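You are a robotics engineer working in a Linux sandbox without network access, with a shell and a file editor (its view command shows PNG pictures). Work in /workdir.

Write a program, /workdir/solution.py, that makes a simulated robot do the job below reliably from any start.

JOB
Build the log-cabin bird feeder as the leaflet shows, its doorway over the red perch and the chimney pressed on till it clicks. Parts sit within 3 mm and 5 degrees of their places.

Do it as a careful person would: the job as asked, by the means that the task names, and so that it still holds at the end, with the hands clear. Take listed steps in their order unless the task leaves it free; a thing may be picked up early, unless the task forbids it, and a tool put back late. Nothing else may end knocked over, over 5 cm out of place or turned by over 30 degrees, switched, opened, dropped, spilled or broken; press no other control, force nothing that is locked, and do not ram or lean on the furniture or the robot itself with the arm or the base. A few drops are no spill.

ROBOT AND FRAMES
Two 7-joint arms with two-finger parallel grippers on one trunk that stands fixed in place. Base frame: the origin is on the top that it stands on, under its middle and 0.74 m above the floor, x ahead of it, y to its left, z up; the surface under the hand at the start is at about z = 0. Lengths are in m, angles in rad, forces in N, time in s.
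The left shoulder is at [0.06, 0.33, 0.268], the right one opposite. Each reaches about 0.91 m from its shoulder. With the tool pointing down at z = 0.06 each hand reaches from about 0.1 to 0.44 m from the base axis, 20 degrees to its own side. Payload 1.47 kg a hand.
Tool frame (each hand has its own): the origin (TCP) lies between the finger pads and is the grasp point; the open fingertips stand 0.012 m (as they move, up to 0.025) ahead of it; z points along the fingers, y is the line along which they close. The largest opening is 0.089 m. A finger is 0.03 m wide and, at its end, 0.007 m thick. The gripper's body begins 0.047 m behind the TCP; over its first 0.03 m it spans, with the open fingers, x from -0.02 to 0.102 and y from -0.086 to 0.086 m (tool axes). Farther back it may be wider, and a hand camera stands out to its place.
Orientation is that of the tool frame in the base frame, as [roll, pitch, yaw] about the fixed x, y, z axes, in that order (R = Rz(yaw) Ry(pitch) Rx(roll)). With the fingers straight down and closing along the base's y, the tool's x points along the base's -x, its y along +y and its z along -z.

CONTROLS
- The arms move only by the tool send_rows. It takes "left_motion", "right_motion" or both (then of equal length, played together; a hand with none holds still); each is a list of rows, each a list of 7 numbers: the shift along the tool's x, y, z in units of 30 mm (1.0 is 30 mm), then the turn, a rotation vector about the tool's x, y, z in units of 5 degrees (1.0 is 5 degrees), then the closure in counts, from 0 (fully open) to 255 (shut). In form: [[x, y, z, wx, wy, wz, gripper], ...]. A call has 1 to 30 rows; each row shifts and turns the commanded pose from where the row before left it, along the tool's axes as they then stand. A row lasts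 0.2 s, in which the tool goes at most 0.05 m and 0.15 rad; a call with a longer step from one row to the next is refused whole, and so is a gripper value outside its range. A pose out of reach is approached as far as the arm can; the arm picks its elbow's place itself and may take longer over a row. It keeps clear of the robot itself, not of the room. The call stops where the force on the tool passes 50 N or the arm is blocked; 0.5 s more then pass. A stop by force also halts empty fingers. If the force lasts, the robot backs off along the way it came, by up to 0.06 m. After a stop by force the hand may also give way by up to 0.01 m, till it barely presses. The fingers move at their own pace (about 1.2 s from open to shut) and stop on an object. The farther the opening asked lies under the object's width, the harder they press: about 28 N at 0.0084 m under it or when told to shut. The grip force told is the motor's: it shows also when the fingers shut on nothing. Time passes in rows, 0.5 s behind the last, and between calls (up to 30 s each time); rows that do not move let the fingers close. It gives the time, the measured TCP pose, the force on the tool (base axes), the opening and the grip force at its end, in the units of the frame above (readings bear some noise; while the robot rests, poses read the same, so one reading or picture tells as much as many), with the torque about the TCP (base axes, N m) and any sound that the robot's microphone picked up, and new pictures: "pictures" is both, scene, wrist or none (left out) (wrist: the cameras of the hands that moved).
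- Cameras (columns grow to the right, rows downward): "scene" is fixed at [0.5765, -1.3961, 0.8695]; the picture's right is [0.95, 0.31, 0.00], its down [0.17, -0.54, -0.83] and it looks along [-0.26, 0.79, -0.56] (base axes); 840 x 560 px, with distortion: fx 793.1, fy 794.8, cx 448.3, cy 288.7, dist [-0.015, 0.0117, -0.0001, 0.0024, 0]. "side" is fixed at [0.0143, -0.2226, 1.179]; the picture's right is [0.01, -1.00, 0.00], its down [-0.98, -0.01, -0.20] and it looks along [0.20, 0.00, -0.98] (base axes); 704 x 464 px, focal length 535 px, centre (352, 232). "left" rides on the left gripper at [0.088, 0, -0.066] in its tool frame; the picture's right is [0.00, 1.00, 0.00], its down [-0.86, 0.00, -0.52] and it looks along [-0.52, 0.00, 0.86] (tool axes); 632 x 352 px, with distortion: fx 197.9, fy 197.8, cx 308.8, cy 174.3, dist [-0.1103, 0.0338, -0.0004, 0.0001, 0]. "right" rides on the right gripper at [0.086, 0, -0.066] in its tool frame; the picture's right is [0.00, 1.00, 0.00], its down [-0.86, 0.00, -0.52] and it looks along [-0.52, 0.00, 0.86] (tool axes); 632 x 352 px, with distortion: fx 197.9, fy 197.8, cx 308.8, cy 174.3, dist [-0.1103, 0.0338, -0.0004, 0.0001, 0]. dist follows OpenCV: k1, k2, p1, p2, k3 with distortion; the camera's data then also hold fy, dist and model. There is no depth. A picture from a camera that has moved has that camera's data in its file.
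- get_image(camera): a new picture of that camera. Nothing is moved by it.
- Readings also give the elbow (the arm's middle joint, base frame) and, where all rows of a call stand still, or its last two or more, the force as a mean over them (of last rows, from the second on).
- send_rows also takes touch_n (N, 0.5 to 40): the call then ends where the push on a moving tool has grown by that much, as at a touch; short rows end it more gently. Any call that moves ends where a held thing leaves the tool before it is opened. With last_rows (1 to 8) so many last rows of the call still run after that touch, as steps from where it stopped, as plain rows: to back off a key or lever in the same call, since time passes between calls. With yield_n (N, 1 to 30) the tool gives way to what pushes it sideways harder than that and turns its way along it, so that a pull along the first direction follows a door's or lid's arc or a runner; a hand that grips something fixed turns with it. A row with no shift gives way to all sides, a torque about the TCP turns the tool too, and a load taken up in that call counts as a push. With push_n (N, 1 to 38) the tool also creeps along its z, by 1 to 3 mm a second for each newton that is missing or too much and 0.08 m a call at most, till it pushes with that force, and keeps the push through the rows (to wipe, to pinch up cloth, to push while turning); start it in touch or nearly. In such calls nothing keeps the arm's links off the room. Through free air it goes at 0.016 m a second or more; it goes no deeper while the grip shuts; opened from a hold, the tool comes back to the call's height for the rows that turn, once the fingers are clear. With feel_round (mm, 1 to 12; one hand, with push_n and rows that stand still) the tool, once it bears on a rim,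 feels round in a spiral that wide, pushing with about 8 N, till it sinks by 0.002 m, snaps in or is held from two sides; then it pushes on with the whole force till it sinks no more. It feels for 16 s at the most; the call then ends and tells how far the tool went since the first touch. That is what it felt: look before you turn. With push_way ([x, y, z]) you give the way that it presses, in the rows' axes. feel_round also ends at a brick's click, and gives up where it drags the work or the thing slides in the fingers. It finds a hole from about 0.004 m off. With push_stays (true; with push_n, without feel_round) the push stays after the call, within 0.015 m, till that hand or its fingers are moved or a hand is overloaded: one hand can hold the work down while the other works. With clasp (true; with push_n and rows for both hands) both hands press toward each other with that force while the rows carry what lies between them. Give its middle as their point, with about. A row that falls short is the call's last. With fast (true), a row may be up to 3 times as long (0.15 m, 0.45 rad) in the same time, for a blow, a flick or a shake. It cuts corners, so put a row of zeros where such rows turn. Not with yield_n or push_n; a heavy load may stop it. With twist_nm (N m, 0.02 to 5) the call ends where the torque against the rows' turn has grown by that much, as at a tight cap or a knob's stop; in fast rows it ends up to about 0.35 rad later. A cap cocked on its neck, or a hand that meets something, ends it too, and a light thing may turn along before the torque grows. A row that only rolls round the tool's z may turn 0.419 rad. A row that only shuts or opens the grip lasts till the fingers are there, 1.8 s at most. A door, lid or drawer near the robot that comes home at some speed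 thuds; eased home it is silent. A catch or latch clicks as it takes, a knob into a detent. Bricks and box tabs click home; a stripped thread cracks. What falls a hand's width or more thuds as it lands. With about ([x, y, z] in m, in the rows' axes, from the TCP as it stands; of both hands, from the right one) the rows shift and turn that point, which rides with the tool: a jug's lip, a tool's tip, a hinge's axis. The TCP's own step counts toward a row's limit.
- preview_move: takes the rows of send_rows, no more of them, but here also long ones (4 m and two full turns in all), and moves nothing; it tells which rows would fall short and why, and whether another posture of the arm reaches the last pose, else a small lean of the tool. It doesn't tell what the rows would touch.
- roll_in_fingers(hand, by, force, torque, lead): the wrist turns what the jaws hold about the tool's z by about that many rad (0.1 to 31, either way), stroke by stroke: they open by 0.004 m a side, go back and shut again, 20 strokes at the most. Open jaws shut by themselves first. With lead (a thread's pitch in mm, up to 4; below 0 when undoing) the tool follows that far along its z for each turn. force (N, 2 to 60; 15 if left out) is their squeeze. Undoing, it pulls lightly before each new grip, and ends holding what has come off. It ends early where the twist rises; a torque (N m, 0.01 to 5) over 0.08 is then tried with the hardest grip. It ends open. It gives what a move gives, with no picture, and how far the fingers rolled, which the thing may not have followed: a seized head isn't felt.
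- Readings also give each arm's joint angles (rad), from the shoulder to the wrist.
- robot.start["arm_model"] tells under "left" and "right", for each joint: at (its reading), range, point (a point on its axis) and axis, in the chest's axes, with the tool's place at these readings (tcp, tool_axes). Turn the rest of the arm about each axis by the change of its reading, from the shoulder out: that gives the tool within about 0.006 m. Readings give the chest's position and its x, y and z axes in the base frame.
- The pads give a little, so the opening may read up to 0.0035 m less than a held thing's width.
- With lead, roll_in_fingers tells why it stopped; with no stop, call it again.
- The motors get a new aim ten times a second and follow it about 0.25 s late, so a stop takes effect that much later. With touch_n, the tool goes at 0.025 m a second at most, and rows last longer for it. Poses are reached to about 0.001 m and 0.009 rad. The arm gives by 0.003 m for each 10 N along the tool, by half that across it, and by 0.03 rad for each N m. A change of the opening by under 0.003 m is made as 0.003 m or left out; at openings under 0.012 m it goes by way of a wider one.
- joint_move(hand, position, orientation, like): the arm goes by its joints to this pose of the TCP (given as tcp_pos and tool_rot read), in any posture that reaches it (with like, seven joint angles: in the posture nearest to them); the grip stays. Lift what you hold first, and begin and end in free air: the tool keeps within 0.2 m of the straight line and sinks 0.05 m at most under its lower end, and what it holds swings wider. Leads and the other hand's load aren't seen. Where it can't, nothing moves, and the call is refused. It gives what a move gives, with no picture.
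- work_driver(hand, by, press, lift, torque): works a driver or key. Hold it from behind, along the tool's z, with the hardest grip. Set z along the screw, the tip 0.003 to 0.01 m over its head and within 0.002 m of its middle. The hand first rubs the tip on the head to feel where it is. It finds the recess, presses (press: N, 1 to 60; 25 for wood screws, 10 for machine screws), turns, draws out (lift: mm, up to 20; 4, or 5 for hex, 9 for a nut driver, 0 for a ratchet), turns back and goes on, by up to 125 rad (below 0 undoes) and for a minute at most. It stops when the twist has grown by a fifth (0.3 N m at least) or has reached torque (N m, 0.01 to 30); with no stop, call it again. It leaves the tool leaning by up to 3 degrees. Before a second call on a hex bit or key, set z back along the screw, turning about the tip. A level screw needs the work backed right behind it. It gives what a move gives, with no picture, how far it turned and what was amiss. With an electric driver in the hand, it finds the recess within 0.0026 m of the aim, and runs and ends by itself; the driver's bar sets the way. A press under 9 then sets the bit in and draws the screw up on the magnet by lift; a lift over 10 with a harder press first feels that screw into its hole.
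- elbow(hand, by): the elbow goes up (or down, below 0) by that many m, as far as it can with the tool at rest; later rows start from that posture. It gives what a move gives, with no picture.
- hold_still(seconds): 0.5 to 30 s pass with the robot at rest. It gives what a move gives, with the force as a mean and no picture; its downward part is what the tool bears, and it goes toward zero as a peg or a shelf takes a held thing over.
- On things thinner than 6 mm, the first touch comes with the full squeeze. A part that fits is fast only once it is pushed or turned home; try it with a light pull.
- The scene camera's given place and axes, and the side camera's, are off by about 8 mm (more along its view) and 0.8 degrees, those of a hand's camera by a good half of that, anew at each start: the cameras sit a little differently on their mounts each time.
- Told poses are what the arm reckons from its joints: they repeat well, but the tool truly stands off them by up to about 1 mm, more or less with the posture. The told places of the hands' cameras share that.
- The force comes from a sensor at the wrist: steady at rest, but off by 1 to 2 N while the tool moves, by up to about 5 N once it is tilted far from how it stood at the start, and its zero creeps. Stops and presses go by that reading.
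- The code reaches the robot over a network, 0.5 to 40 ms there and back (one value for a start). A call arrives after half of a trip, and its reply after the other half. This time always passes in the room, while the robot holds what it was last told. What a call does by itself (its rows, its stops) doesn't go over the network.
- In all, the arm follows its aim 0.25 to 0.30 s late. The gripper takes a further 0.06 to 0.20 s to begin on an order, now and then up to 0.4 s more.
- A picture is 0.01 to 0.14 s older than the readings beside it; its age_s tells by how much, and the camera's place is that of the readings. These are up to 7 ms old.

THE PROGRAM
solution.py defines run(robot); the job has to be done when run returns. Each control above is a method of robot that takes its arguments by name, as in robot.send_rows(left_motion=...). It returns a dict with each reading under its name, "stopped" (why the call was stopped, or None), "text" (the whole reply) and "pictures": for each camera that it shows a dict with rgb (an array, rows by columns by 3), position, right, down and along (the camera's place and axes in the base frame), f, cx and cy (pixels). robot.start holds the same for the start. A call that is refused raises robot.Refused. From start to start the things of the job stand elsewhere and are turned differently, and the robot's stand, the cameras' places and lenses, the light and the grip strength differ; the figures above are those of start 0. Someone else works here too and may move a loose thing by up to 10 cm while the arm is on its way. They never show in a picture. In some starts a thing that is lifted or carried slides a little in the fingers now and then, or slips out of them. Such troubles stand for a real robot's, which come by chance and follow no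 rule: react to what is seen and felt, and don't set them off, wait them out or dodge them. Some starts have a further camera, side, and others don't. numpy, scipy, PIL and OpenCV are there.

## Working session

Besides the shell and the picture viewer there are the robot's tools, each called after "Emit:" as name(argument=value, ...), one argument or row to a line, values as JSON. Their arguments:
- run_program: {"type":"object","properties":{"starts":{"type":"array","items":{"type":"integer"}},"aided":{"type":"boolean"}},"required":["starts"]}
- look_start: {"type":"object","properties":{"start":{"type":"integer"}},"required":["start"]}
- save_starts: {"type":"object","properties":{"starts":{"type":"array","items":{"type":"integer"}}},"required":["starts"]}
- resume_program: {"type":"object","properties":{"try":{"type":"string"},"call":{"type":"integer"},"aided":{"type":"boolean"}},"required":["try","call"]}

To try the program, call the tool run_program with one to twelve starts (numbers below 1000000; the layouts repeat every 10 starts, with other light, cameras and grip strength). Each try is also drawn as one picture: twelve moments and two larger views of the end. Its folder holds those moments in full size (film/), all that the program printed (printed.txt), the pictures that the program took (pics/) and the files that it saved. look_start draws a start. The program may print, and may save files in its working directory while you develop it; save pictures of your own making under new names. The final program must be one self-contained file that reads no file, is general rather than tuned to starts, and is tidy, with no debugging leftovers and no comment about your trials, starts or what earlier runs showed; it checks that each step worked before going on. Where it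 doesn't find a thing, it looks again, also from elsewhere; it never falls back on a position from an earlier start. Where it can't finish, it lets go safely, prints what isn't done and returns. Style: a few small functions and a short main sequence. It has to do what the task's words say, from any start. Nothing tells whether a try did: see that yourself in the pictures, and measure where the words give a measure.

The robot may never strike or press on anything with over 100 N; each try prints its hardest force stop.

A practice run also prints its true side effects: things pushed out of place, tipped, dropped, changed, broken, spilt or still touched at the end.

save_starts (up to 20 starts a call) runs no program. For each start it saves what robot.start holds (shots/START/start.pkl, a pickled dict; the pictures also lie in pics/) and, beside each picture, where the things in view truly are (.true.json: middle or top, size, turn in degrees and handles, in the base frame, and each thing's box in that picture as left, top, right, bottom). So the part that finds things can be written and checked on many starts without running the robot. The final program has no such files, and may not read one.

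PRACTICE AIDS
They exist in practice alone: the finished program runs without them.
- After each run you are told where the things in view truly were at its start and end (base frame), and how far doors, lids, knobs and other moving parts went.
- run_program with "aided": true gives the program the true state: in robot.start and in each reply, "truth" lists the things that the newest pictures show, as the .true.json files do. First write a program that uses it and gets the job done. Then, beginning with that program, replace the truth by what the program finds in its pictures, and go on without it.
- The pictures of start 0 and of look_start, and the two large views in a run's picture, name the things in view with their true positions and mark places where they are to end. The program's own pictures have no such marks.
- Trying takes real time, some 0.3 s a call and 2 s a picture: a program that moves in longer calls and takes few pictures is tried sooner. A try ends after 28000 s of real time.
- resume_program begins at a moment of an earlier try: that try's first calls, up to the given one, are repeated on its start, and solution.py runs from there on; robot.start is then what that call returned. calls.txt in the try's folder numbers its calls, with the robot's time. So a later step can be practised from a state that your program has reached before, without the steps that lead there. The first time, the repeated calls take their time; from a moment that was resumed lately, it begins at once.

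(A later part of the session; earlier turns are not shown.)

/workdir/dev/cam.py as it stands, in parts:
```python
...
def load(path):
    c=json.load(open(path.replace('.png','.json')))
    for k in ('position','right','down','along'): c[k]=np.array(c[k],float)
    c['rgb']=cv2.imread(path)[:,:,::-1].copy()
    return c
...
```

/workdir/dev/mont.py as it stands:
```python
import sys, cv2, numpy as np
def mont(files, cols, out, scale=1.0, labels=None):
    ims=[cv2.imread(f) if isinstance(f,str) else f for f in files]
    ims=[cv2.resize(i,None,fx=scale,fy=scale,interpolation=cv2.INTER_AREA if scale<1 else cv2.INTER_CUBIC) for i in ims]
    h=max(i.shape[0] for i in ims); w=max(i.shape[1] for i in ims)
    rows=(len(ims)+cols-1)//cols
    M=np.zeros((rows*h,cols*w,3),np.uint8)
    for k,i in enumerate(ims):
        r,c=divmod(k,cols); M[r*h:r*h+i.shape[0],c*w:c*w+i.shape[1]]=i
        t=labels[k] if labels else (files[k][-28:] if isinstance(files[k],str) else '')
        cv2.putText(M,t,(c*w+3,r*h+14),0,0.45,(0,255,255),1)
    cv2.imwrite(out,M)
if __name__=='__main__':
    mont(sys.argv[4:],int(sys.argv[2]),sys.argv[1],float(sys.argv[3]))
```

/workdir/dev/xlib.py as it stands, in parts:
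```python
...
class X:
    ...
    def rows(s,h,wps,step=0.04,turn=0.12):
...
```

View /workdir/v/a.png

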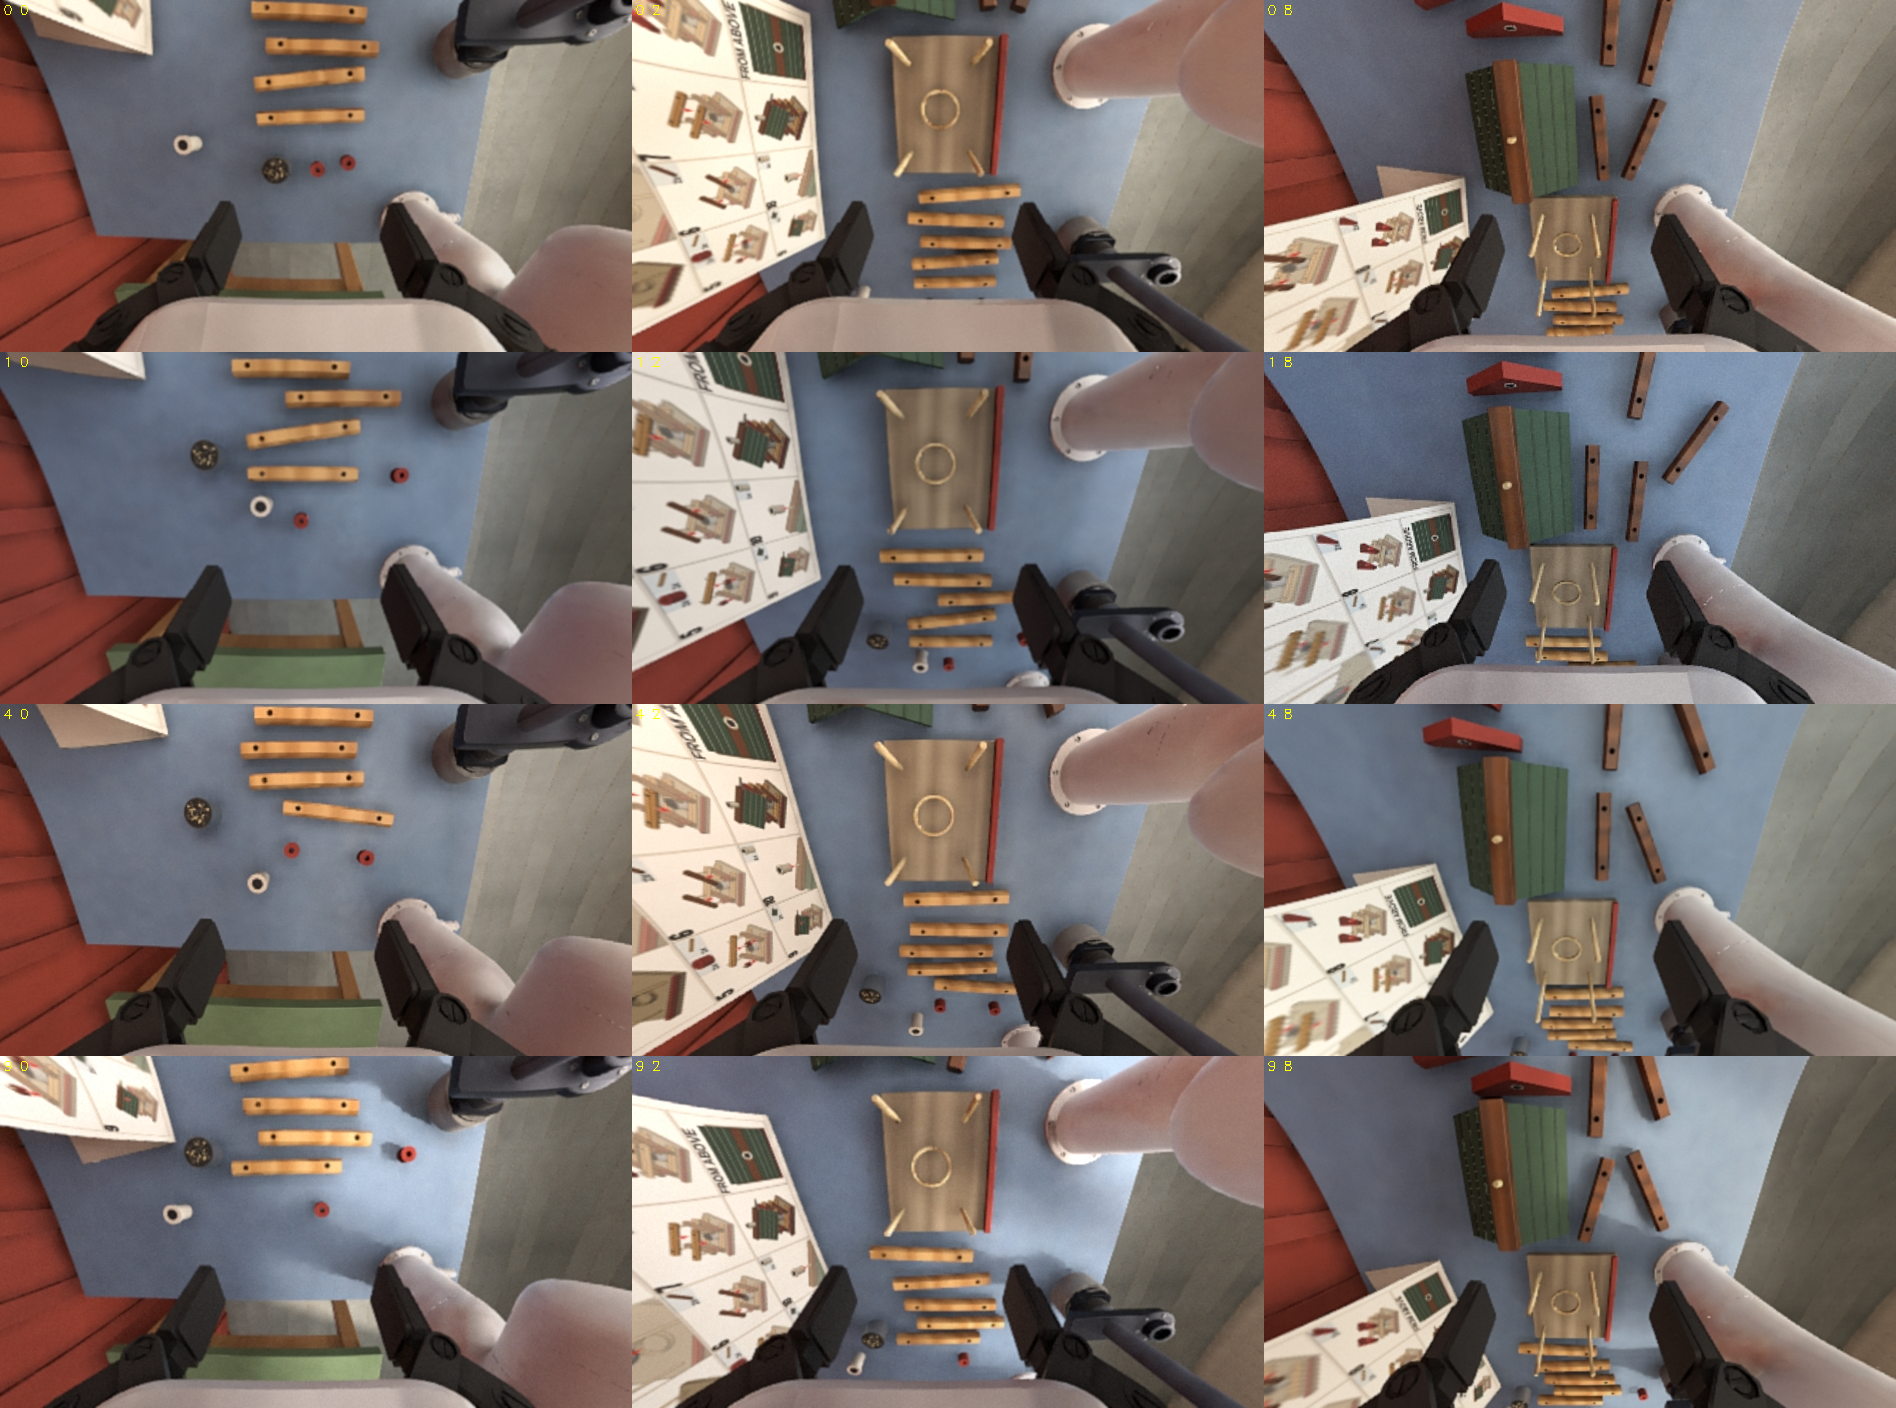

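```bash
cd /workdir
python3 - <<'E'
import pickle,numpy as np
from scipy.spatial.transform import Rotation as Rot
for s in range(0,20,1):
    d=pickle.load(open(f'shots/{s}/start.pkl','rb')); o=[]
    for h in ('left','right'):
        p=d['pictures'][h]; R=Rot.from_euler('xyz',d[h+'_tool_rot']).inv()
        o.append((R.apply(p['position']-d[h+'_tcp_pos'])*1000).round(0).tolist()); o.append(round(R.apply(p['along'])[0],3))
    print(s,p['rgb'].shape[:2],p['f'],p['cx'],p['cy'],p.get('model'),p.get('dist',np.zeros(2))[:2],*o)
E
```

```text
0 (352, 632) 197.9 308.8 174.3 radial [-0.1103  0.0338] [87.0, -0.0, -66.0] -0.518 [87.0, 0.0, -67.0] -0.516
1 (352, 632) 197.9 308.8 174.3 radial [-0.1103  0.0338] [86.0, 0.0, -66.0] -0.518 [87.0, 1.0, -67.0] -0.518
2 (352, 632) 197.9 308.8 174.3 radial [-0.1103  0.0338] [86.0, -0.0, -66.0] -0.518 [87.0, 0.0, -67.0] -0.518
3 (352, 632) 197.9 308.8 174.3 radial [-0.1103  0.0338] [86.0, 0.0, -66.0] -0.518 [87.0, 0.0, -67.0] -0.517
4 (352, 632) 197.9 308.8 174.3 radial [-0.1103  0.0338] [87.0, 0.0, -66.0] -0.516 [87.0, 0.0, -67.0] -0.518
5 (352, 632) 197.9 308.8 174.3 radial [-0.1103  0.0338] [86.0, -0.0, -66.0] -0.517 [87.0, 1.0, -67.0] -0.517
6 (352, 632) 197.9 308.8 174.3 radial [-0.1103  0.0338] [86.0, 0.0, -66.0] -0.517 [87.0, 0.0, -67.0] -0.518
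7 (352, 632) 197.9 308.8 174.3 radial [-0.1103  0.0338] [86.0, -0.0, -66.0] -0.517 [87.0, 1.0, -67.0] -0.517
8 (352, 632) 197.9 308.8 174.3 radial [-0.1103  0.0338] [86.0, 0.0, -66.0] -0.518 [87.0, 0.0, -67.0] -0.518
9 (352, 632) 197.9 308.8 174.3 radial [-0.1103  0.0338] [87.0, -0.0, -66.0] -0.519 [86.0, 1.0, -67.0] -0.517
10 (352, 632) 197.9 308.8 174.3 radial [-0.1103  0.0338] [87.0, 0.0, -66.0] -0.517 [87.0, 0.0, -67.0] -0.517
11 (352, 632) 197.9 308.8 174.3 radial [-0.1103  0.0338] [86.0, -0.0, -66.0] -0.519 [87.0, 0.0, -67.0] -0.519
12 (352, 632) 197.9 308.8 174.3 radial [-0.1103  0.0338] [86.0, -0.0, -66.0] -0.518 [87.0, 1.0, -67.0] -0.518
13 (352, 632) 197.9 308.8 174.3 radial [-0.1103  0.0338] [86.0, -0.0, -66.0] -0.516 [87.0, 0.0, -67.0] -0.516
14 (352, 632) 197.9 308.8 174.3 radial [-0.1103  0.0338] [86.0, -0.0, -66.0] -0.518 [87.0, 1.0, -67.0] -0.518
15 (352, 632) 197.9 308.8 174.3 radial [-0.1103  0.0338] [86.0, -0.0, -66.0] -0.517 [87.0, 0.0, -67.0] -0.517
16 (352, 632) 197.9 308.8 174.3 radial [-0.1103  0.0338] [86.0, 0.0, -66.0] -0.517 [86.0, 1.0, -67.0] -0.517
17 (352, 632) 197.9 308.8 174.3 radial [-0.1103  0.0338] [86.0, -0.0, -66.0] -0.517 [87.0, 0.0, -67.0] -0.517
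18 (352, 632) 197.9 308.8 174.3 radial [-0.1103  0.0338] [86.0, -0.0, -66.0] -0.516 [87.0, 0.0, -67.0] -0.516
19 (352, 632) 197.9 308.8 174.3 radial [-0.1103  0.0338] [86.0, 0.0, -66.0] -0.517 [87.0, 0.0, -67.0] -0.516
```

```bash
cd /workdir; cat > dev/vis.py <<'E'
import cv2
import numpy as np
from scipy.ndimage import map_coordinates
from scipy.optimize import least_squares
from scipy.spatial import ConvexHull
from scipy.spatial.transform import Rotation


# ---------------------------------------------------------------- frames

def frame(shift=(0, 0, 0), turn=(0, 0, 0)):
    """A 4 x 4 pose from a shift and a rotation vector."""
    pose = np.eye(4)
    pose[:3, :3] = Rotation.from_rotvec(turn).as_matrix()
    pose[:3, 3] = shift
    return pose


def flat(x, y, z=0.0, yaw=0.0):
    return frame((x, y, z), (0, 0, yaw))


def apply(pose, points):
    return np.asarray(points) @ pose[:3, :3].T + pose[:3, 3]


def yaw_of(pose):
    return np.arctan2(pose[1, 0], pose[0, 0])


def turn_of(pose):
    return Rotation.from_matrix(pose[:3, :3]).as_rotvec()


inv = np.linalg.inv
norm = np.linalg.norm


# ---------------------------------------------------------------- shapes

def box(xs, ys, zs):
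    return np.array([(x, y, z) for x in xs for y in ys for z in zs])


def prism(section, xs):
    """A section in (y, z), drawn out along x."""
    return np.array([(x, y, z) for x in xs for y, z in section])


def round_body(x, y, *rims):
    """An upright round body through its rims, each (radius, z)."""
    angles = np.linspace(0, 2 * np.pi, 20, endpoint=False)
    return np.array([(x + r * np.cos(a), y + r * np.sin(a), z) for r, z in rims for a in angles])


class Shape:
    """Convex solids, with points along their edges to be matched with a picture's edges."""

    def __init__(self, *solids, spacing=0.004):
        self.solids = solids
        self.planes, rows = [], []
        for corners in solids:
            hull = ConvexHull(corners)
            self.planes.append(np.unique(hull.equations.round(6), axis=0))
            normals = hull.equations[:, :3]
            for i, neighbours in enumerate(hull.neighbors):
                for k, j in enumerate(neighbours):
                    if j > i and normals[i] @ normals[j] < 0.9999:
                        a, b = corners[np.delete(hull.simplices[i], k)]
                        count = max(1, round(norm(b - a) / spacing))
                        for share in (np.arange(count) + 0.5) / count:
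                            rows.append((a + share * (b - a), (b - a) / norm(b - a), normals[i], normals[j]))
        self.points, self.along, self.face_a, self.face_b = np.array(rows).transpose(1, 0, 2)

    def hides(self, eye, points, margin):
        """Which points have one of the solids, grown by margin, between them and the eye."""
        hidden = np.zeros(len(points), bool)
        for planes in self.planes:
            start = points @ planes[:, :3].T + planes[:, 3] - margin
            slope = (eye - points) @ planes[:, :3].T
            cross = -start / np.where(np.abs(slope) < 1e-12, 1e-12, slope)
            enter = np.where(slope < 0, cross, 0).max(axis=1)
            leave = np.where(slope >= 0, cross, 1).min(axis=1)
            hidden |= np.maximum(enter, 0) < np.minimum(leave, 1)
        return hidden

    def visible_edges(self, eye):
        """Edge points that lie on the outline or on a sharp crease, seen from the eye."""
        to_eye = eye - self.points
        a, b = (self.face_a * to_eye).sum(1) > 0, (self.face_b * to_eye).sum(1) > 0
        sharp = (self.face_a * self.face_b).sum(1) < 0.5
        chosen = np.flatnonzero((a != b) | (a & b & sharp))
        return chosen[~self.hides(eye, self.points[chosen], -0.0002)]


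# ---------------------------------------------------------------- pictures

class View:
    """One picture, with the camera's pose and the things known to stand in front of it."""

    def __init__(self, picture, mount=np.eye(4), blockers=()):
        self.rgb = cv2.GaussianBlur(picture["rgb"].astype(np.float32), (0, 0), 0.7)
        axes = np.array([picture[k] for k in ("right", "down", "along")]).T
        self.told = frame(picture["position"], Rotation.from_matrix(axes).as_rotvec())
        self.pose = self.told @ mount
        self.focal = np.array([picture["f"], picture.get("fy", picture["f"])])
        self.centre = np.array([picture["cx"], picture["cy"]])
        self.dist = picture.get("dist", np.zeros(5))
        self.blockers = list(blockers)

    def project(self, points, pose=None):
        local = apply(inv(self.pose if pose is None else pose), points)
        x, y = np.moveaxis(np.clip(local[..., :2] / np.maximum(local[..., 2:], 1e-3), -3, 3), -1, 0)
        k1, k2, p1, p2, k3 = self.dist
        r2 = x * x + y * y
        gain = 1 + r2 * (k1 + r2 * (k2 + r2 * k3))
        bent = (x * gain + 2 * p1 * x * y + p2 * (r2 + 2 * x * x), y * gain + p1 * (r2 + 2 * y * y) + 2 * p2 * x * y)
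        return np.stack(bent, -1) * self.focal + self.centre

    def shows(self, points, border=4):
        pixels = self.project(points)
        shown = ((pixels > border) & (pixels < np.array(self.rgb.shape[1::-1]) - 1 - border)).all(-1)
        for shape, pose, margin in self.blockers:
            back = inv(pose)
            shown &= ~shape.hides(apply(back, self.pose[:3, 3]), apply(back, points), margin)
        return shown

    def colours(self, pixels):
        where = [pixels[..., 1], pixels[..., 0]]
        return np.stack([map_coordinates(self.rgb[..., c], where, order=1, mode="nearest") for c in range(3)], -1)


STEP = 0.25


def edge_strength(view, pixels, normals, reach):
    """How sharply the colour changes at each quarter pixel along the normals."""
    offsets = np.arange(-reach - 3 * STEP, reach + 3.5 * STEP, STEP)
    line = pixels[:, None] + offsets[:, None] * normals[:, None]
    side = normals[:, None, ::-1] * (1, -1)
    profile = sum(view.colours(line + k * side) for k in (-1, 0, 1)) / 3
    change = norm(profile[:, 6:] - profile[:, :-6], axis=-1)
    return offsets[3:-3], change / (profile[:, 3:-3].mean(-1) + 60)


def match_edges(view, shape, pose, reach, sweep=0):
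    """Pairs a shape's edge points with the picture's edges, after a common shift of up to sweep pixels.

    Gives the points, the pixels where they are seen, the edges' normals and a weight for each."""
    chosen = shape.visible_edges(apply(inv(pose), view.pose[:3, 3]))
    chosen = chosen[view.shows(apply(pose, shape.points[chosen]))]
    points = shape.points[chosen]
    if not len(points):
        return points, np.zeros((0, 2)), np.zeros((0, 2)), np.zeros(0)
    pixels = view.project(apply(pose, points))
    ahead = view.project(apply(pose, points + 1e-4 * shape.along[chosen])) - pixels
    normals = ahead[:, ::-1] * (1, -1) / (norm(ahead, axis=1, keepdims=True) + 1e-9)
    if sweep:
        offsets, strength = edge_strength(view, pixels, normals, 1.5 * sweep)
        shifts = np.mgrid[-sweep:sweep + 0.1, -sweep:sweep + 0.1].reshape(2, -1).T
        columns = np.rint((normals @ shifts.T - offsets[0]) / STEP).astype(int)
        total = np.take_along_axis(np.minimum(strength, 0.3), columns, 1).sum(0)
        pixels = pixels + shifts[total.argmax()]
    offsets, strength = edge_strength(view, pixels, normals, reach)
    left, middle, right = strength[:, :-2], strength[:, 1:-1], strength[:, 2:]
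    peaks = middle * (middle >= left) * (middle > right) * np.exp(-(offsets[1:-1] / reach) ** 2)
    at = np.arange(len(points)), peaks.argmax(1)
    fine = 0.5 * (left[at] - right[at]) / np.minimum(left[at] - 2 * middle[at] + right[at], -1e-9)
    found = offsets[1:-1][at[1]] + STEP * np.clip(fine, -1, 1)
    weights = np.clip((middle[at] * (peaks[at] > 0) - 0.04) / 0.16, 0, 1)
    return points, pixels + found[:, None] * normals, normals, weights


def edge_misses(view, match, pose, camera=None):
    points, pixels, normals, _ = match
    return ((view.project(apply(pose, points), camera) - pixels) * normals).sum(1)


def solve(misses, spreads):
    """The offsets, each expected within its spread, that best remove the weighted misses."""
    spreads = np.asarray(spreads, float)
    free = spreads > 0

    def offsets(x):
        full = np.zeros(len(spreads))
        full[free] = x * spreads[free]
        return full

    def residuals(x):
        miss, weight = misses(offsets(x))
        return np.concatenate([np.sign(miss) * np.sqrt(weight * np.log1p((miss / 0.5) ** 2)), x])

    return offsets(least_squares(residuals, np.zeros(free.sum()), x_scale="jac", max_nfev=25).x)


def support(views, shape, pose):
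    """The share of a shape's edge points that lie on an edge in the pictures, and how many are in view."""
    good = []
    for view in views:
        match = match_edges(view, shape, pose, 2.0)
        good.extend((np.abs(edge_misses(view, match, pose)) < 1.0) & (match[3] > 0.15))
    return (np.mean(good) if good else 0.0), len(good)


def fit(views, shape, guess, spreads, sweep=6, reaches=(4, 3, 2, 1.5)):
    """Moves a shape from the guess till its edges lie on those of the pictures."""
    pose = guess
    for reach in reaches:
        matches = [match_edges(view, shape, pose, reach, sweep) for view in views]
        weights = np.concatenate([match[3] for match in matches])
        start, sweep = np.concatenate([(inv(guess) @ pose)[:3, 3], turn_of(inv(guess) @ pose)]), 0

        def misses(x):
            moved = guess @ frame(x[:3], x[3:])
            return np.concatenate([edge_misses(v, m, moved) for v, m in zip(views, matches)]), weights

        x = solve(misses, spreads, start)
        pose = guess @ frame(x[:3], x[3:])
    return pose
E
python3 - <<'E'
s=open('/workdir/dev/vis.py').read()
a=s.index("def solve("); b=s.index("def support(")
s=s[:a]+'''def solve(misses, weights, spreads, start):
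    """The offsets, each expected within its spread, that best remove the misses; outliers count little."""
    free = np.flatnonzero(spreads)
    x = np.array(start, float)
    for scale in (4, 2, 1, 0.7, 0.5, 0.5):
        miss = misses(x)
        slopes = np.array([(misses(x + 1e-5 * np.eye(len(x))[k]) - miss) / 1e-5 for k in free]).T
        trust = weights / (1 + (miss / scale) ** 2)
        prior = np.asarray(spreads)[free] ** -2.0
        x[free] -= np.linalg.solve(slopes.T @ (trust[:, None] * slopes) + np.diag(prior),
                                   slopes.T @ (trust * miss) + prior * x[free])
    return x


'''+s[b:]
a=s.index("def fit(")
s=s[:a]+'''def fit(views, shape, guess, spreads, sweep=6, reaches=(4, 3, 2, 1.5)):
    """Moves a shape from the guess till its edges lie on those of the pictures."""
    def moved(x):
        return guess @ frame(x[:3], x[3:])

    def misses(x):
        return np.concatenate([edge_misses(view, match, moved(x)) for view, match in zip(views, matches)])

    x = np.zeros(6)
    for reach in reaches:
        matches = [match_edges(view, shape, moved(x), reach, sweep) for view in views]
        x, sweep = solve(misses, np.concatenate([match[3] for match in matches]), spreads, x), 0
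    return moved(x)


def fit_mount(views, shape, guess):
    """Finds how a hand camera truly sits on its mount, and a shape's pose, from several views of it."""
    def moved(x):
        return guess @ flat(x[6], x[7], 0, x[8])

    def misses(x):
        mount = frame(x[:3], x[3:6])
        return np.concatenate([edge_misses(view, match, moved(x), view.told @ mount)
                               for view, match in zip(views, matches)])

    x = np.zeros(9)
    for reach, sweep in ((4, 16), (4, 8), (3, 3), (2, 0), (1.5, 0), (1.5, 0)):
        matches = [match_edges(view, shape, moved(x), reach, sweep) for view in views]
        x = solve(misses, np.concatenate([match[3] for match in matches]), [0.005] * 3 + [0.01] * 3 + [0.02, 0.02, 0.1], x)
        for view in views:
            view.pose = view.told @ frame(x[:3], x[3:6])
    return frame(x[:3], x[3:6]), moved(x)
'''
open('/workdir/dev/vis.py','w').write(s)
E
cat > dev/dbg.py <<'E'
from vis import *
from mont import mont
np.set_printoptions(precision=4,suppress=True,linewidth=200)
def draw(view,items,scale=3,crop=True,pad=15,rgb=None,meas=True):
    im=cv2.resize(np.clip(view.rgb if rgb is None else rgb,0,255).astype(np.uint8)[:,:,::-1],None,fx=scale,fy=scale,interpolation=cv2.INTER_CUBIC); allp=[]
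    for shape,pose in items:
        m=match_edges(view,shape,pose,2.0)
        if not len(m[0]): continue
        px=view.project(apply(pose,m[0])); allp.append(px); e=edge_misses(view,m,pose)
        for p,w,ee in zip(px,m[3],e):
            c=(0,255,0) if (abs(ee)<1 and w>0.15) else (255,0,255)
            cv2.circle(im,tuple(np.rint(((p+.5)*scale-.5)*16).astype(int)),14,c,-1,cv2.LINE_AA,4)
    if crop and allp:
        a=np.vstack(allp); lo=np.maximum((a.min(0)-pad)*scale,0).astype(int); hi=((a.max(0)+pad)*scale).astype(int)
        im=im[lo[1]:hi[1],lo[0]:hi[0]]
    return im
E
cat > dev/t1.py <<'E'
from dbg import *
import pickle,time
# floor frame: x away from the perch, y along the perch
def floor(x0=-0.095,x1=0.075,hy=0.11,t=0.012,pw=0.010,ph=0.010,px=-0.095,ro=0.031,rh=0.005,top=0.132,sx=0.05,sy=0.07,pr=0.004):
    pegs=[round_body(x,y,(pr,t),(pr,top-0.002),(pr-0.001,top)) for x in (-sx,sx) for y in (-sy,sy)]
    return Shape(box((x0,x1),(-hy,hy),(0,t)),box((px,px+pw),(-hy,hy),(t,t+ph)),*pegs,round_body(0,0,(ro,t),(ro,t+rh)))
def hand(gap):
    g=gap/2; a=np.arcsin((g-0.009)/0.055); tip=0.055*np.cos(a)-0.03
    S=[box((-0.03,0.03),(-0.06,0.06),(-0.15,-0.047))]
    for s in (-1,1):
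        S.append(box((-0.016,0.016),(s*g,s*(g+0.013)),(tip-0.045,tip)))
        S.append(prism([(s*g,tip-0.04),(s*(g+0.014),tip-0.035),(s*(g+0.05),tip-0.075),(s*0.02,-0.06)],(-0.016,0.016)))
    return Shape(*S,spacing=1)
H=hand(0.0888)
def views_of(s,h,tag):
    L=pickle.load(open(f'../runs/007_start{s}/log.pkl','rb'))
    return [View(e['pic'],blockers=[(H,frame(e['pose'][0],e['pose'][1].as_rotvec()),0.005)]) for e in L if e['h']==h and e['tag']==tag]
if __name__=='__main__':
  F=floor(); out=[]
  for s in (0,1,4,6,8,9):
    for h in ('left','right'):
        V=views_of(s,h,'base'); t=time.time()
        M,P=fit_mount(V,F,flat(0.3,-0.26))
        print(s,h,M[:3,3]*1000,turn_of(M)*1000,P[:2,3],np.degrees(yaw_of(P)).round(2),support(V,F,P),round(time.time()-t,1))
        if s==1 and h=='left': out+=[draw(v,[(F,P)],3) for v in V[1:]]
  mont(out,2,'../v/a.png',1,['']*9)
E
cd dev; python3 t1.py
```

```text
0 left [1.9154 5.2461 0.9488] [  2.861  -11.6752  -8.2566] [ 0.3039 -0.2602] 0.07 (np.float64(0.6079092581238504), 3262) 0.8
0 right [-3.033   0.9554  0.5864] [ 4.5695 -1.1507  5.177 ] [ 0.3049 -0.2601] -0.25 (np.float64(0.628060886829914), 3022) 0.7
1 left [1.7838 2.6728 2.3459] [9.2336 6.0903 6.0504] [ 0.3046 -0.2601] 0.01 (np.float64(0.6559368357121166), 3293) 0.8
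1 right [-2.9716  3.4553 -1.201 ] [ 8.1064  0.8303 -5.6048] [ 0.3042 -0.26  ] 0.0 (np.float64(0.5965852025443589), 2987) 0.7
4 left [6.4829 0.0673 3.4122] [ 4.586  -1.6945 -2.082 ] [ 0.3041 -0.2605] -0.15 (np.float64(0.6473620375985446), 3298) 0.8
4 right [-0.4261  1.3372  6.7547] [ 2.9691 -7.0537  8.6477] [ 0.305 -0.26 ] -0.24 (np.float64(0.6011924478304074), 3019) 0.7
6 left [ 4.0179  1.7093 -1.0903] [3.4956 0.99   0.4151] [ 0.3039 -0.2606] -0.07 (np.float64(0.6060885608856088), 3252) 0.7
6 right [ 0.2018  3.2588 -1.8959] [ 4.1652 -6.4816  1.3403] [ 0.3046 -0.2602] -0.16 (np.float64(0.6342034805890228), 2988) 0.7
8 left [-0.1985  5.9752  7.8786] [ 0.1748  0.8503 -7.1534] [ 0.3045 -0.2606] 0.21 (np.float64(0.665554881746513), 3298) 0.8
8 right [ 4.3401  1.8234 -1.2255] [ 0.4813  3.0995 -5.396 ] [ 0.3054 -0.2599] 0.12 (np.float64(0.6536013400335008), 2985) 0.7
9 left [6.1058 3.0862 0.3411] [ 1.9673 10.1066  9.9217] [ 0.3045 -0.2594] -0.03 (np.float64(0.6412776412776413), 3256) 0.7
9 right [-0.787  -2.0977  5.9824] [6.7044 4.3256 4.6602] [ 0.3047 -0.2602] -0.12 (np.float64(0.5864440078585462), 3054) 0.7
```

View /workdir/v/a.png

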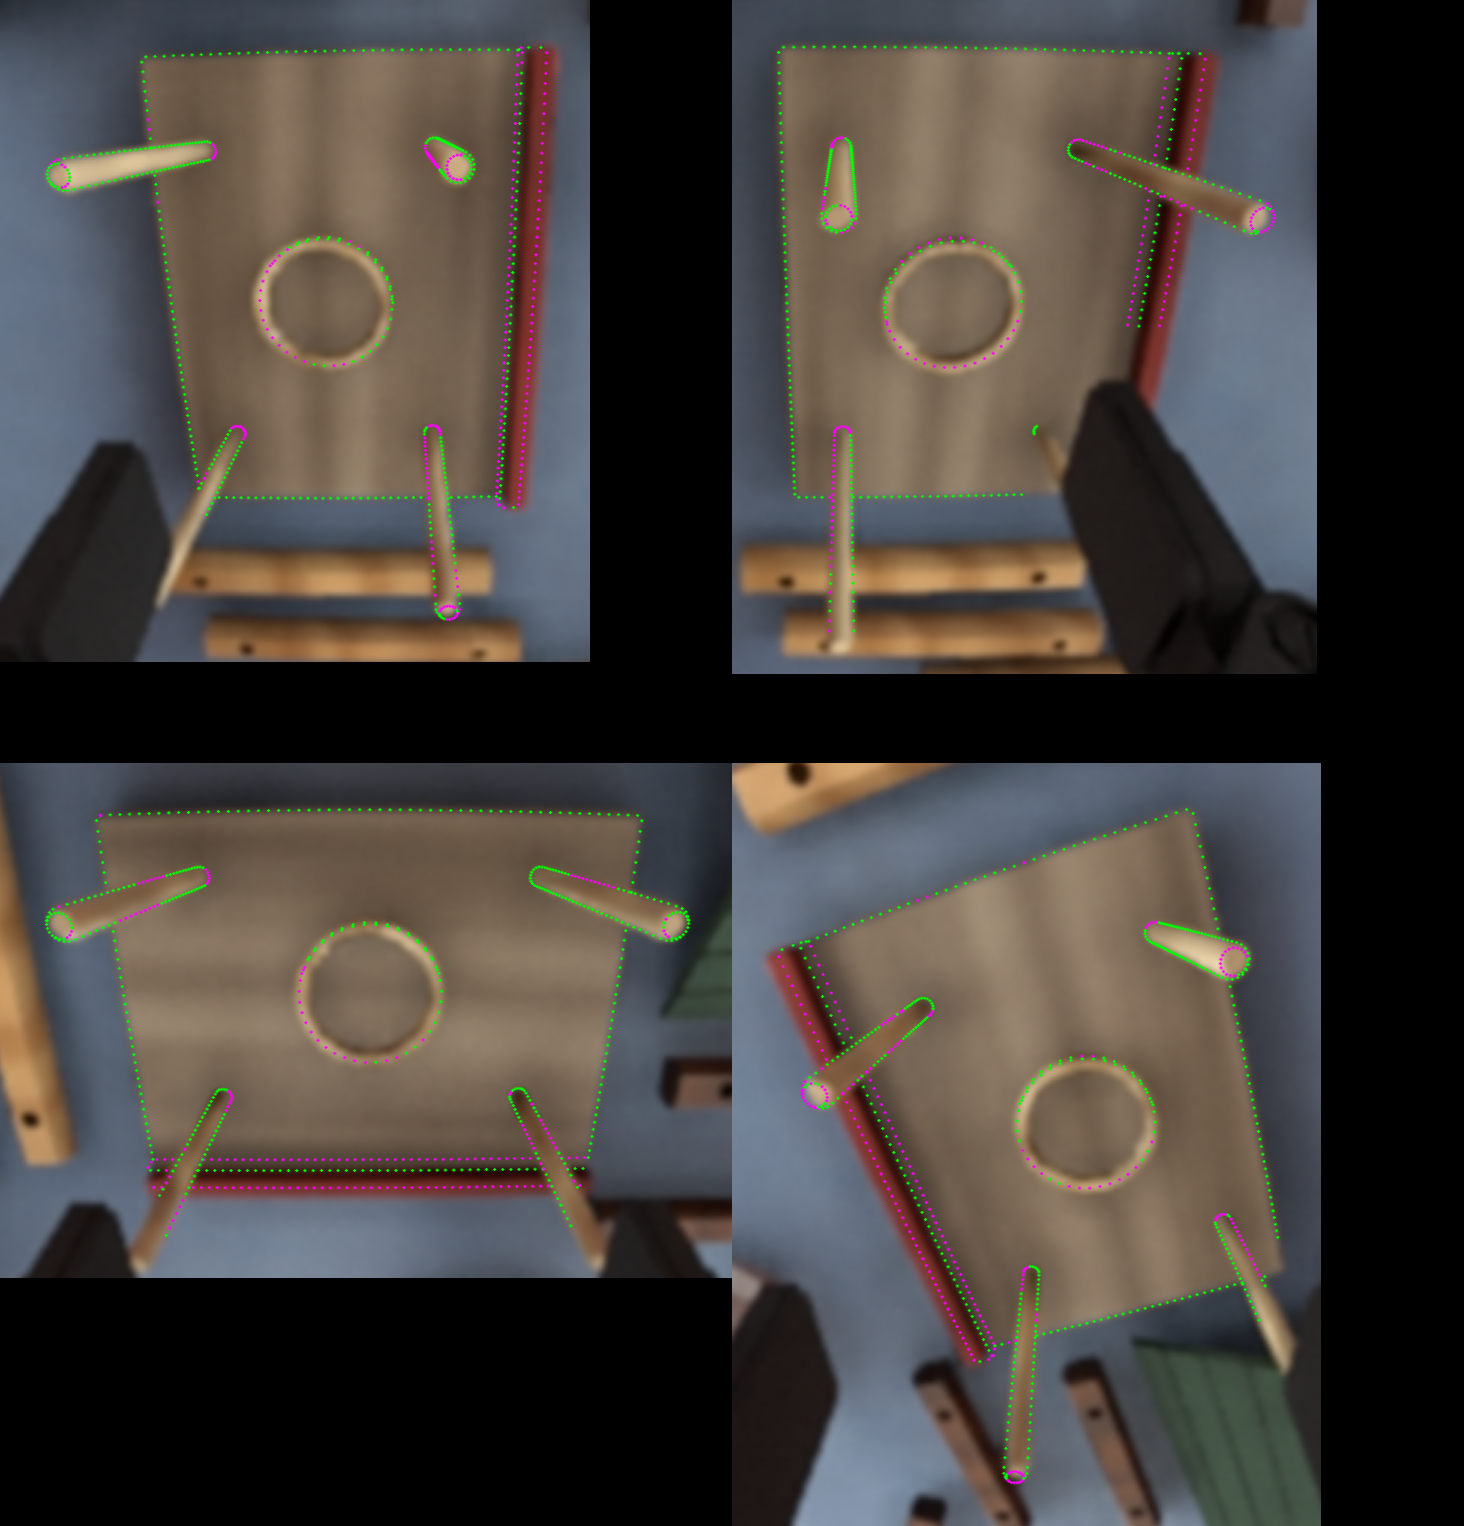

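```bash
cd /workdir/dev; python3 - <<'E'
s=open('vis.py').read()
s=s.replace("(b - a) / norm(b - a), normals[i]","(b - a) / count, normals[i]")
s=s.replace("""    ahead = view.project(apply(pose, points + 1e-4 * shape.along[chosen])) - pixels
    normals = ahead[:, ::-1] * (1, -1) / (norm(ahead, axis=1, keepdims=True) + 1e-9)
""","""    ahead = (view.project(apply(pose, points + 0.01 * shape.along[chosen])) - pixels) * 100
    lengths = norm(ahead, axis=1) + 1e-9
    normals, room = ahead[:, ::-1] * (1, -1) / lengths[:, None], np.minimum(lengths / 3, 1)
""")
s=s.replace("total = np.take_along_axis(np.minimum(strength, 0.3), columns, 1).sum(0)","total = room @ np.take_along_axis(np.minimum(strength, 0.3), columns, 1)")
s=s.replace("weights = np.clip((middle[at]","weights = room * np.clip((middle[at]")
s=s.replace("""        good.extend((np.abs(edge_misses(view, match, pose)) < 1.0) & (match[3] > 0.15))""","""        good.extend((np.abs(edge_misses(view, match, pose)) < 1.0) & (match[3] > 0.02))""")
open('vis.py','w').write(s)
s=open('dbg.py').read().replace("w>0.15","w>0.02")
s+='''
def score(views,shape,pose):
    tot=0;W=0
    for v in views:
        ch=shape.visible_edges(apply(inv(pose),v.pose[:3,3])); ch=ch[v.shows(apply(pose,shape.points[ch]))]
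        if not len(ch): continue
        px=v.project(apply(pose,shape.points[ch])); ah=(v.project(apply(pose,shape.points[ch]+0.01*shape.along[ch]))-px)*100
        l=norm(ah,axis=1)+1e-9; n=ah[:,::-1]*(1,-1)/l[:,None]
        side=n[:,::-1]*(1,-1)
        a=v.colours(px+0.75*n); b=v.colours(px-0.75*n); c=v.colours(px)
        tot+=(norm(a-b,axis=1)/(c.mean(1)+60))@l; W+=l.sum()
    return tot,W
def tune(make,par,data,keys,step=0.0005,n=5):
    for k in keys:
        vals=par[k]+step*np.arange(-n,n+1); sc=[]
        for x in vals:
            S=make(**{**par,k:x}); r=np.array([score(V,S,P) for V,P in data]).sum(0); sc.append(r[0]/r[1])
        sc=np.array(sc); i=int(sc.argmax()); x=vals[i]
        if 0<i<2*n: x+=step*0.5*(sc[i-1]-sc[i+1])/(sc[i-1]-2*sc[i]+sc[i+1])
        par[k]=x
    print({k:round(float(par[k])*1000,1) for k in keys},round(sc.max(),4))
'''
open('dbg.py','w').write(s)
E
cat > t2.py <<'E'
from t1 import *
def floor(x0,x1,hy,t,p1,pt,ro,ri,rz,top,sx,sy,pr,tr,ch):
    pegs=[round_body(x,y,(pr,t),(pr,top-ch),(tr,top)) for x in (-sx,sx) for y in (-sy,sy)]
    return Shape(box((x0,x1),(-hy,hy),(0,t)),box((x0,p1),(-hy,hy),(t,pt)),*pegs,round_body(0,0,(ro,rz-0.0003),(ro,rz)),round_body(0,0,(ri,rz),(ri,rz+0.0003)),spacing=0.006)
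par=dict(x0=-0.1,x1=0.075,hy=0.11,t=0.012,p1=-0.09,pt=0.024,ro=0.032,ri=0.027,rz=0.016,top=0.132,sx=0.05,sy=0.07,pr=0.004,tr=0.003,ch=0.002)
D=[views_of(s,h,'base') for s in (0,1,4,6,8,9) for h in ('left','right')]
for it in range(3):
    F=floor(**par); data=[]
    for V in D:
        M,P=fit_mount(V,F,flat(0.3045,-0.26)); data.append((V,P))
    print(np.array([[*P[:2,3]*1000,np.degrees(yaw_of(P))] for V,P in data]).T.round(2))
    tune(floor,par,data[it%2::2] if it<2 else data,list(par),n=3,step=0.0006)
E
time python3 t2.py
```

```text
[[ 305.18  305.09  305.01  305.02  304.36  305.1   304.39  304.8   304.81  305.38  304.88  304.99]
 [-260.14 -260.11 -260.22 -260.21 -260.66 -259.81 -260.78 -260.15 -260.69 -259.88 -259.42 -260.28]
 [  -0.05   -0.28   -0.12   -0.03   -0.15   -0.41   -0.1    -0.19   -0.22    0.17   -0.18   -0.17]]
{'x0': -99.5, 'x1': 75.0, 'hy': 110.1, 't': 13.0, 'p1': -89.9, 'pt': 23.8, 'ro': 31.6, 'ri': 26.8, 'rz': 17.8, 'top': 130.9, 'sx': 50.0, 'sy': 70.1, 'pr': 4.3, 'tr': 2.7, 'ch': 2.4} 0.2443
[[ 305.11  304.96  304.93  304.94  304.29  305.01  304.28  304.72  304.75  305.26  304.8   304.86]
 [-260.08 -260.15 -260.07 -260.15 -260.58 -259.97 -260.67 -260.22 -260.5  -259.89 -259.4  -260.28]
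 [  -0.04   -0.2    -0.09   -0.08   -0.17   -0.34   -0.14   -0.14   -0.14    0.07   -0.21   -0.17]]
{'x0': -99.5, 'x1': 74.7, 'hy': 110.0, 't': 13.1, 'p1': -89.7, 'pt': 23.7, 'ro': 31.5, 'ri': 27.0, 'rz': 19.3, 'top': 130.8, 'sx': 50.1, 'sy': 70.2, 'pr': 4.2, 'tr': 2.5, 'ch': 2.5} 0.2836
[[ 305.1   304.94  304.92  304.9   304.27  305.02  304.28  304.71  304.74  305.19  304.79  304.89]
 [-260.09 -260.14 -260.07 -260.09 -260.54 -259.94 -260.63 -260.19 -260.48 -259.87 -259.43 -260.29]
 [  -0.03   -0.13   -0.1    -0.1    -0.19   -0.3    -0.18   -0.15   -0.12   -0.1    -0.24   -0.13]]
{'x0': -99.5, 'x1': 74.6, 'hy': 109.8, 't': 13.6, 'p1': -89.7, 'pt': 23.8, 'ro': 31.7, 'ri': 26.8, 'rz': 19.6, 'top': 130.6, 'sx': 50.1, 'sy': 70.2, 'pr': 4.3, 'tr': 2.2, 'ch': 2.7} 0.2674
real	0m49.608s
user	0m58.042s
sys	0m0.192s
```

```bash
cd /workdir/dev; cat > t3.py <<'E'
from t1 import *
def floor():
    t=0.012; pegs=[round_body(x,y,(0.004,t),(0.004,0.128),(0.0022,0.131)) for x in (-0.05,0.05) for y in (-0.07,0.07)]
    return Shape(box((-0.1,0.075),(-0.11,0.11),(0,t)),box((-0.1,-0.09),(-0.11,0.11),(t,0.023)),*pegs,round_body(0,0,(0.0316,0.018),(0.0316,0.0183)),round_body(0,0,(0.0268,0.0183),(0.0268,0.0186)),spacing=0.006)
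def roof(L,w,ez,th,az,bl,bw,bt,sr,st):
    pan=[prism([(s*w,ez),(s*(w-0.003),ez-th),(0,az),(0,az-th*1.17)],(-L,L)) for s in (-1,1)]
    return Shape(*pan,box((-bl,bl),(-bw,bw),(az-0.01,bt)),round_body(0,0,(sr,bt),(sr,st)))
def gable(L,w,sh,top):
    return Shape(np.array([(x,y,z) for y in (-w,w) for x,z in ((-L,0),(L,0),(-L,sh),(L,sh),(0,top))]))
def log(L,w,h,cy,cz,hx,hr):
    sec=[(s*y,z) for s in (-1,1) for y,z in ((w-cy,0),(w,cz),(w,h-cz),(w-cy,h))]
    return Shape(prism(sec,(-L,L)),*[round_body(x,0,(hr,h),(hr,h+0.0002)) for x in (-hx,hx)])
def truth(s,name):
    L=pickle.load(open(f'../runs/007_start{s}/log.pkl','rb')); o={}
    for e in L:
        for t in (e['truth']['things'] if isinstance(e['truth'],dict) else e['truth'] or []):
            if t['name']==name: o[tuple(t['centre'])]=flat(*t['centre'][:2],0,np.radians(t['yaw']+(90 if 'gable' in name else 0)))
    return list(o.values())
FL=floor()
def calibrated(s,h):
    B=views_of(s,h,'base'); M,P=fit_mount(B,FL,flat(0.305,-0.26)); S=views_of(s,h,'survey')
    for v in S: v.pose=v.told@M
    return S,B,P
XY=[0.005,0.005,0,0,0,0.05]
if __name__=='__main__':
    rp=dict(L=0.105,w=0.092,ez=0.005,th=0.005,az=0.06,bl=0.105,bw=0.013,bt=0.08,sr=0.004,st=0.095)
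    gp=dict(L=0.075,w=0.01,sh=0.025,top=0.07)
    C={s:calibrated(s,'right') for s in (0,1,4,6,8,9)}
    for it in range(2):
        rd=[(C[s][0]+C[s][1][:3],fit(C[s][0],roof(**rp),truth(s,'feeder roof')[0],XY)) for s in C]
        tune(roof,rp,rd,list(rp),step=0.001,n=4)
        gd=[(C[s][0],fit(C[s][0],gable(**gp),T,XY)) for s in C for T in truth(s,'feeder gable')]
        tune(gable,gp,gd,list(gp),step=0.001,n=4)
    S,B,P=C[1]
    out=[draw(v,[(roof(**rp),rd[1][1])]+[(gable(**gp),g[1]) for g in gd[2:4]],3) for v in S]
    mont(out,2,'../v/a.png',1,['']*9)
E
time python3 t3.py
```

```text
Traceback (most recent call last):
  File "/workdir/dev/t3.py", line 31, in <module>
    tune(roof,rp,rd,list(rp),step=0.001,n=4)
    ~~~~^^^^^^^^^^^^^^^^^^^^^^^^^^^^^^^^^^^^
  File "/workdir/dev/dbg.py", line 33, in tune
    S=make(**{**par,k:x}); r=np.array([score(V,S,P) for V,P in data]).sum(0); sc.append(r[0]/r[1])
  File "/workdir/dev/t3.py", line 7, in roof
    return Shape(*pan,box((-bl,bl),(-bw,bw),(az-0.01,bt)),round_body(0,0,(sr,bt),(sr,st)))
  File "/workdir/dev/vis.py", line 63, in __init__
    hull = ConvexHull(corners)
  File "scipy/spatial/_qhull.pyx", line 2492, in scipy.spatial._qhull.ConvexHull.__init__
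  File "scipy/spatial/_qhull.pyx", line 356, in scipy.spatial._qhull._Qhull.__init__
scipy.spatial._qhull.QhullError: QH6013 qhull input error: input is less than 3-dimensional since all points have the same x coordinate    0

While executing:  | qhull i Qt
Options selected for Qhull 2020.2.r 2020/08/31:
  run-id 499055639  incidence  Qtriangulate  _pre-merge  _zero-centrum
  _max-width 0.015  Error-roundoff 8.5e-17  _one-merge 6e-16
  _near-inside 3e-15  Visible-distance 1.7e-16  U-max-coplanar 1.7e-16
  Width-outside 3.4e-16  _wide-facet 1e-15  _maxoutside 6.8e-16


real	0m7.156s
user	0m8.617s
sys	0m0.156s
```

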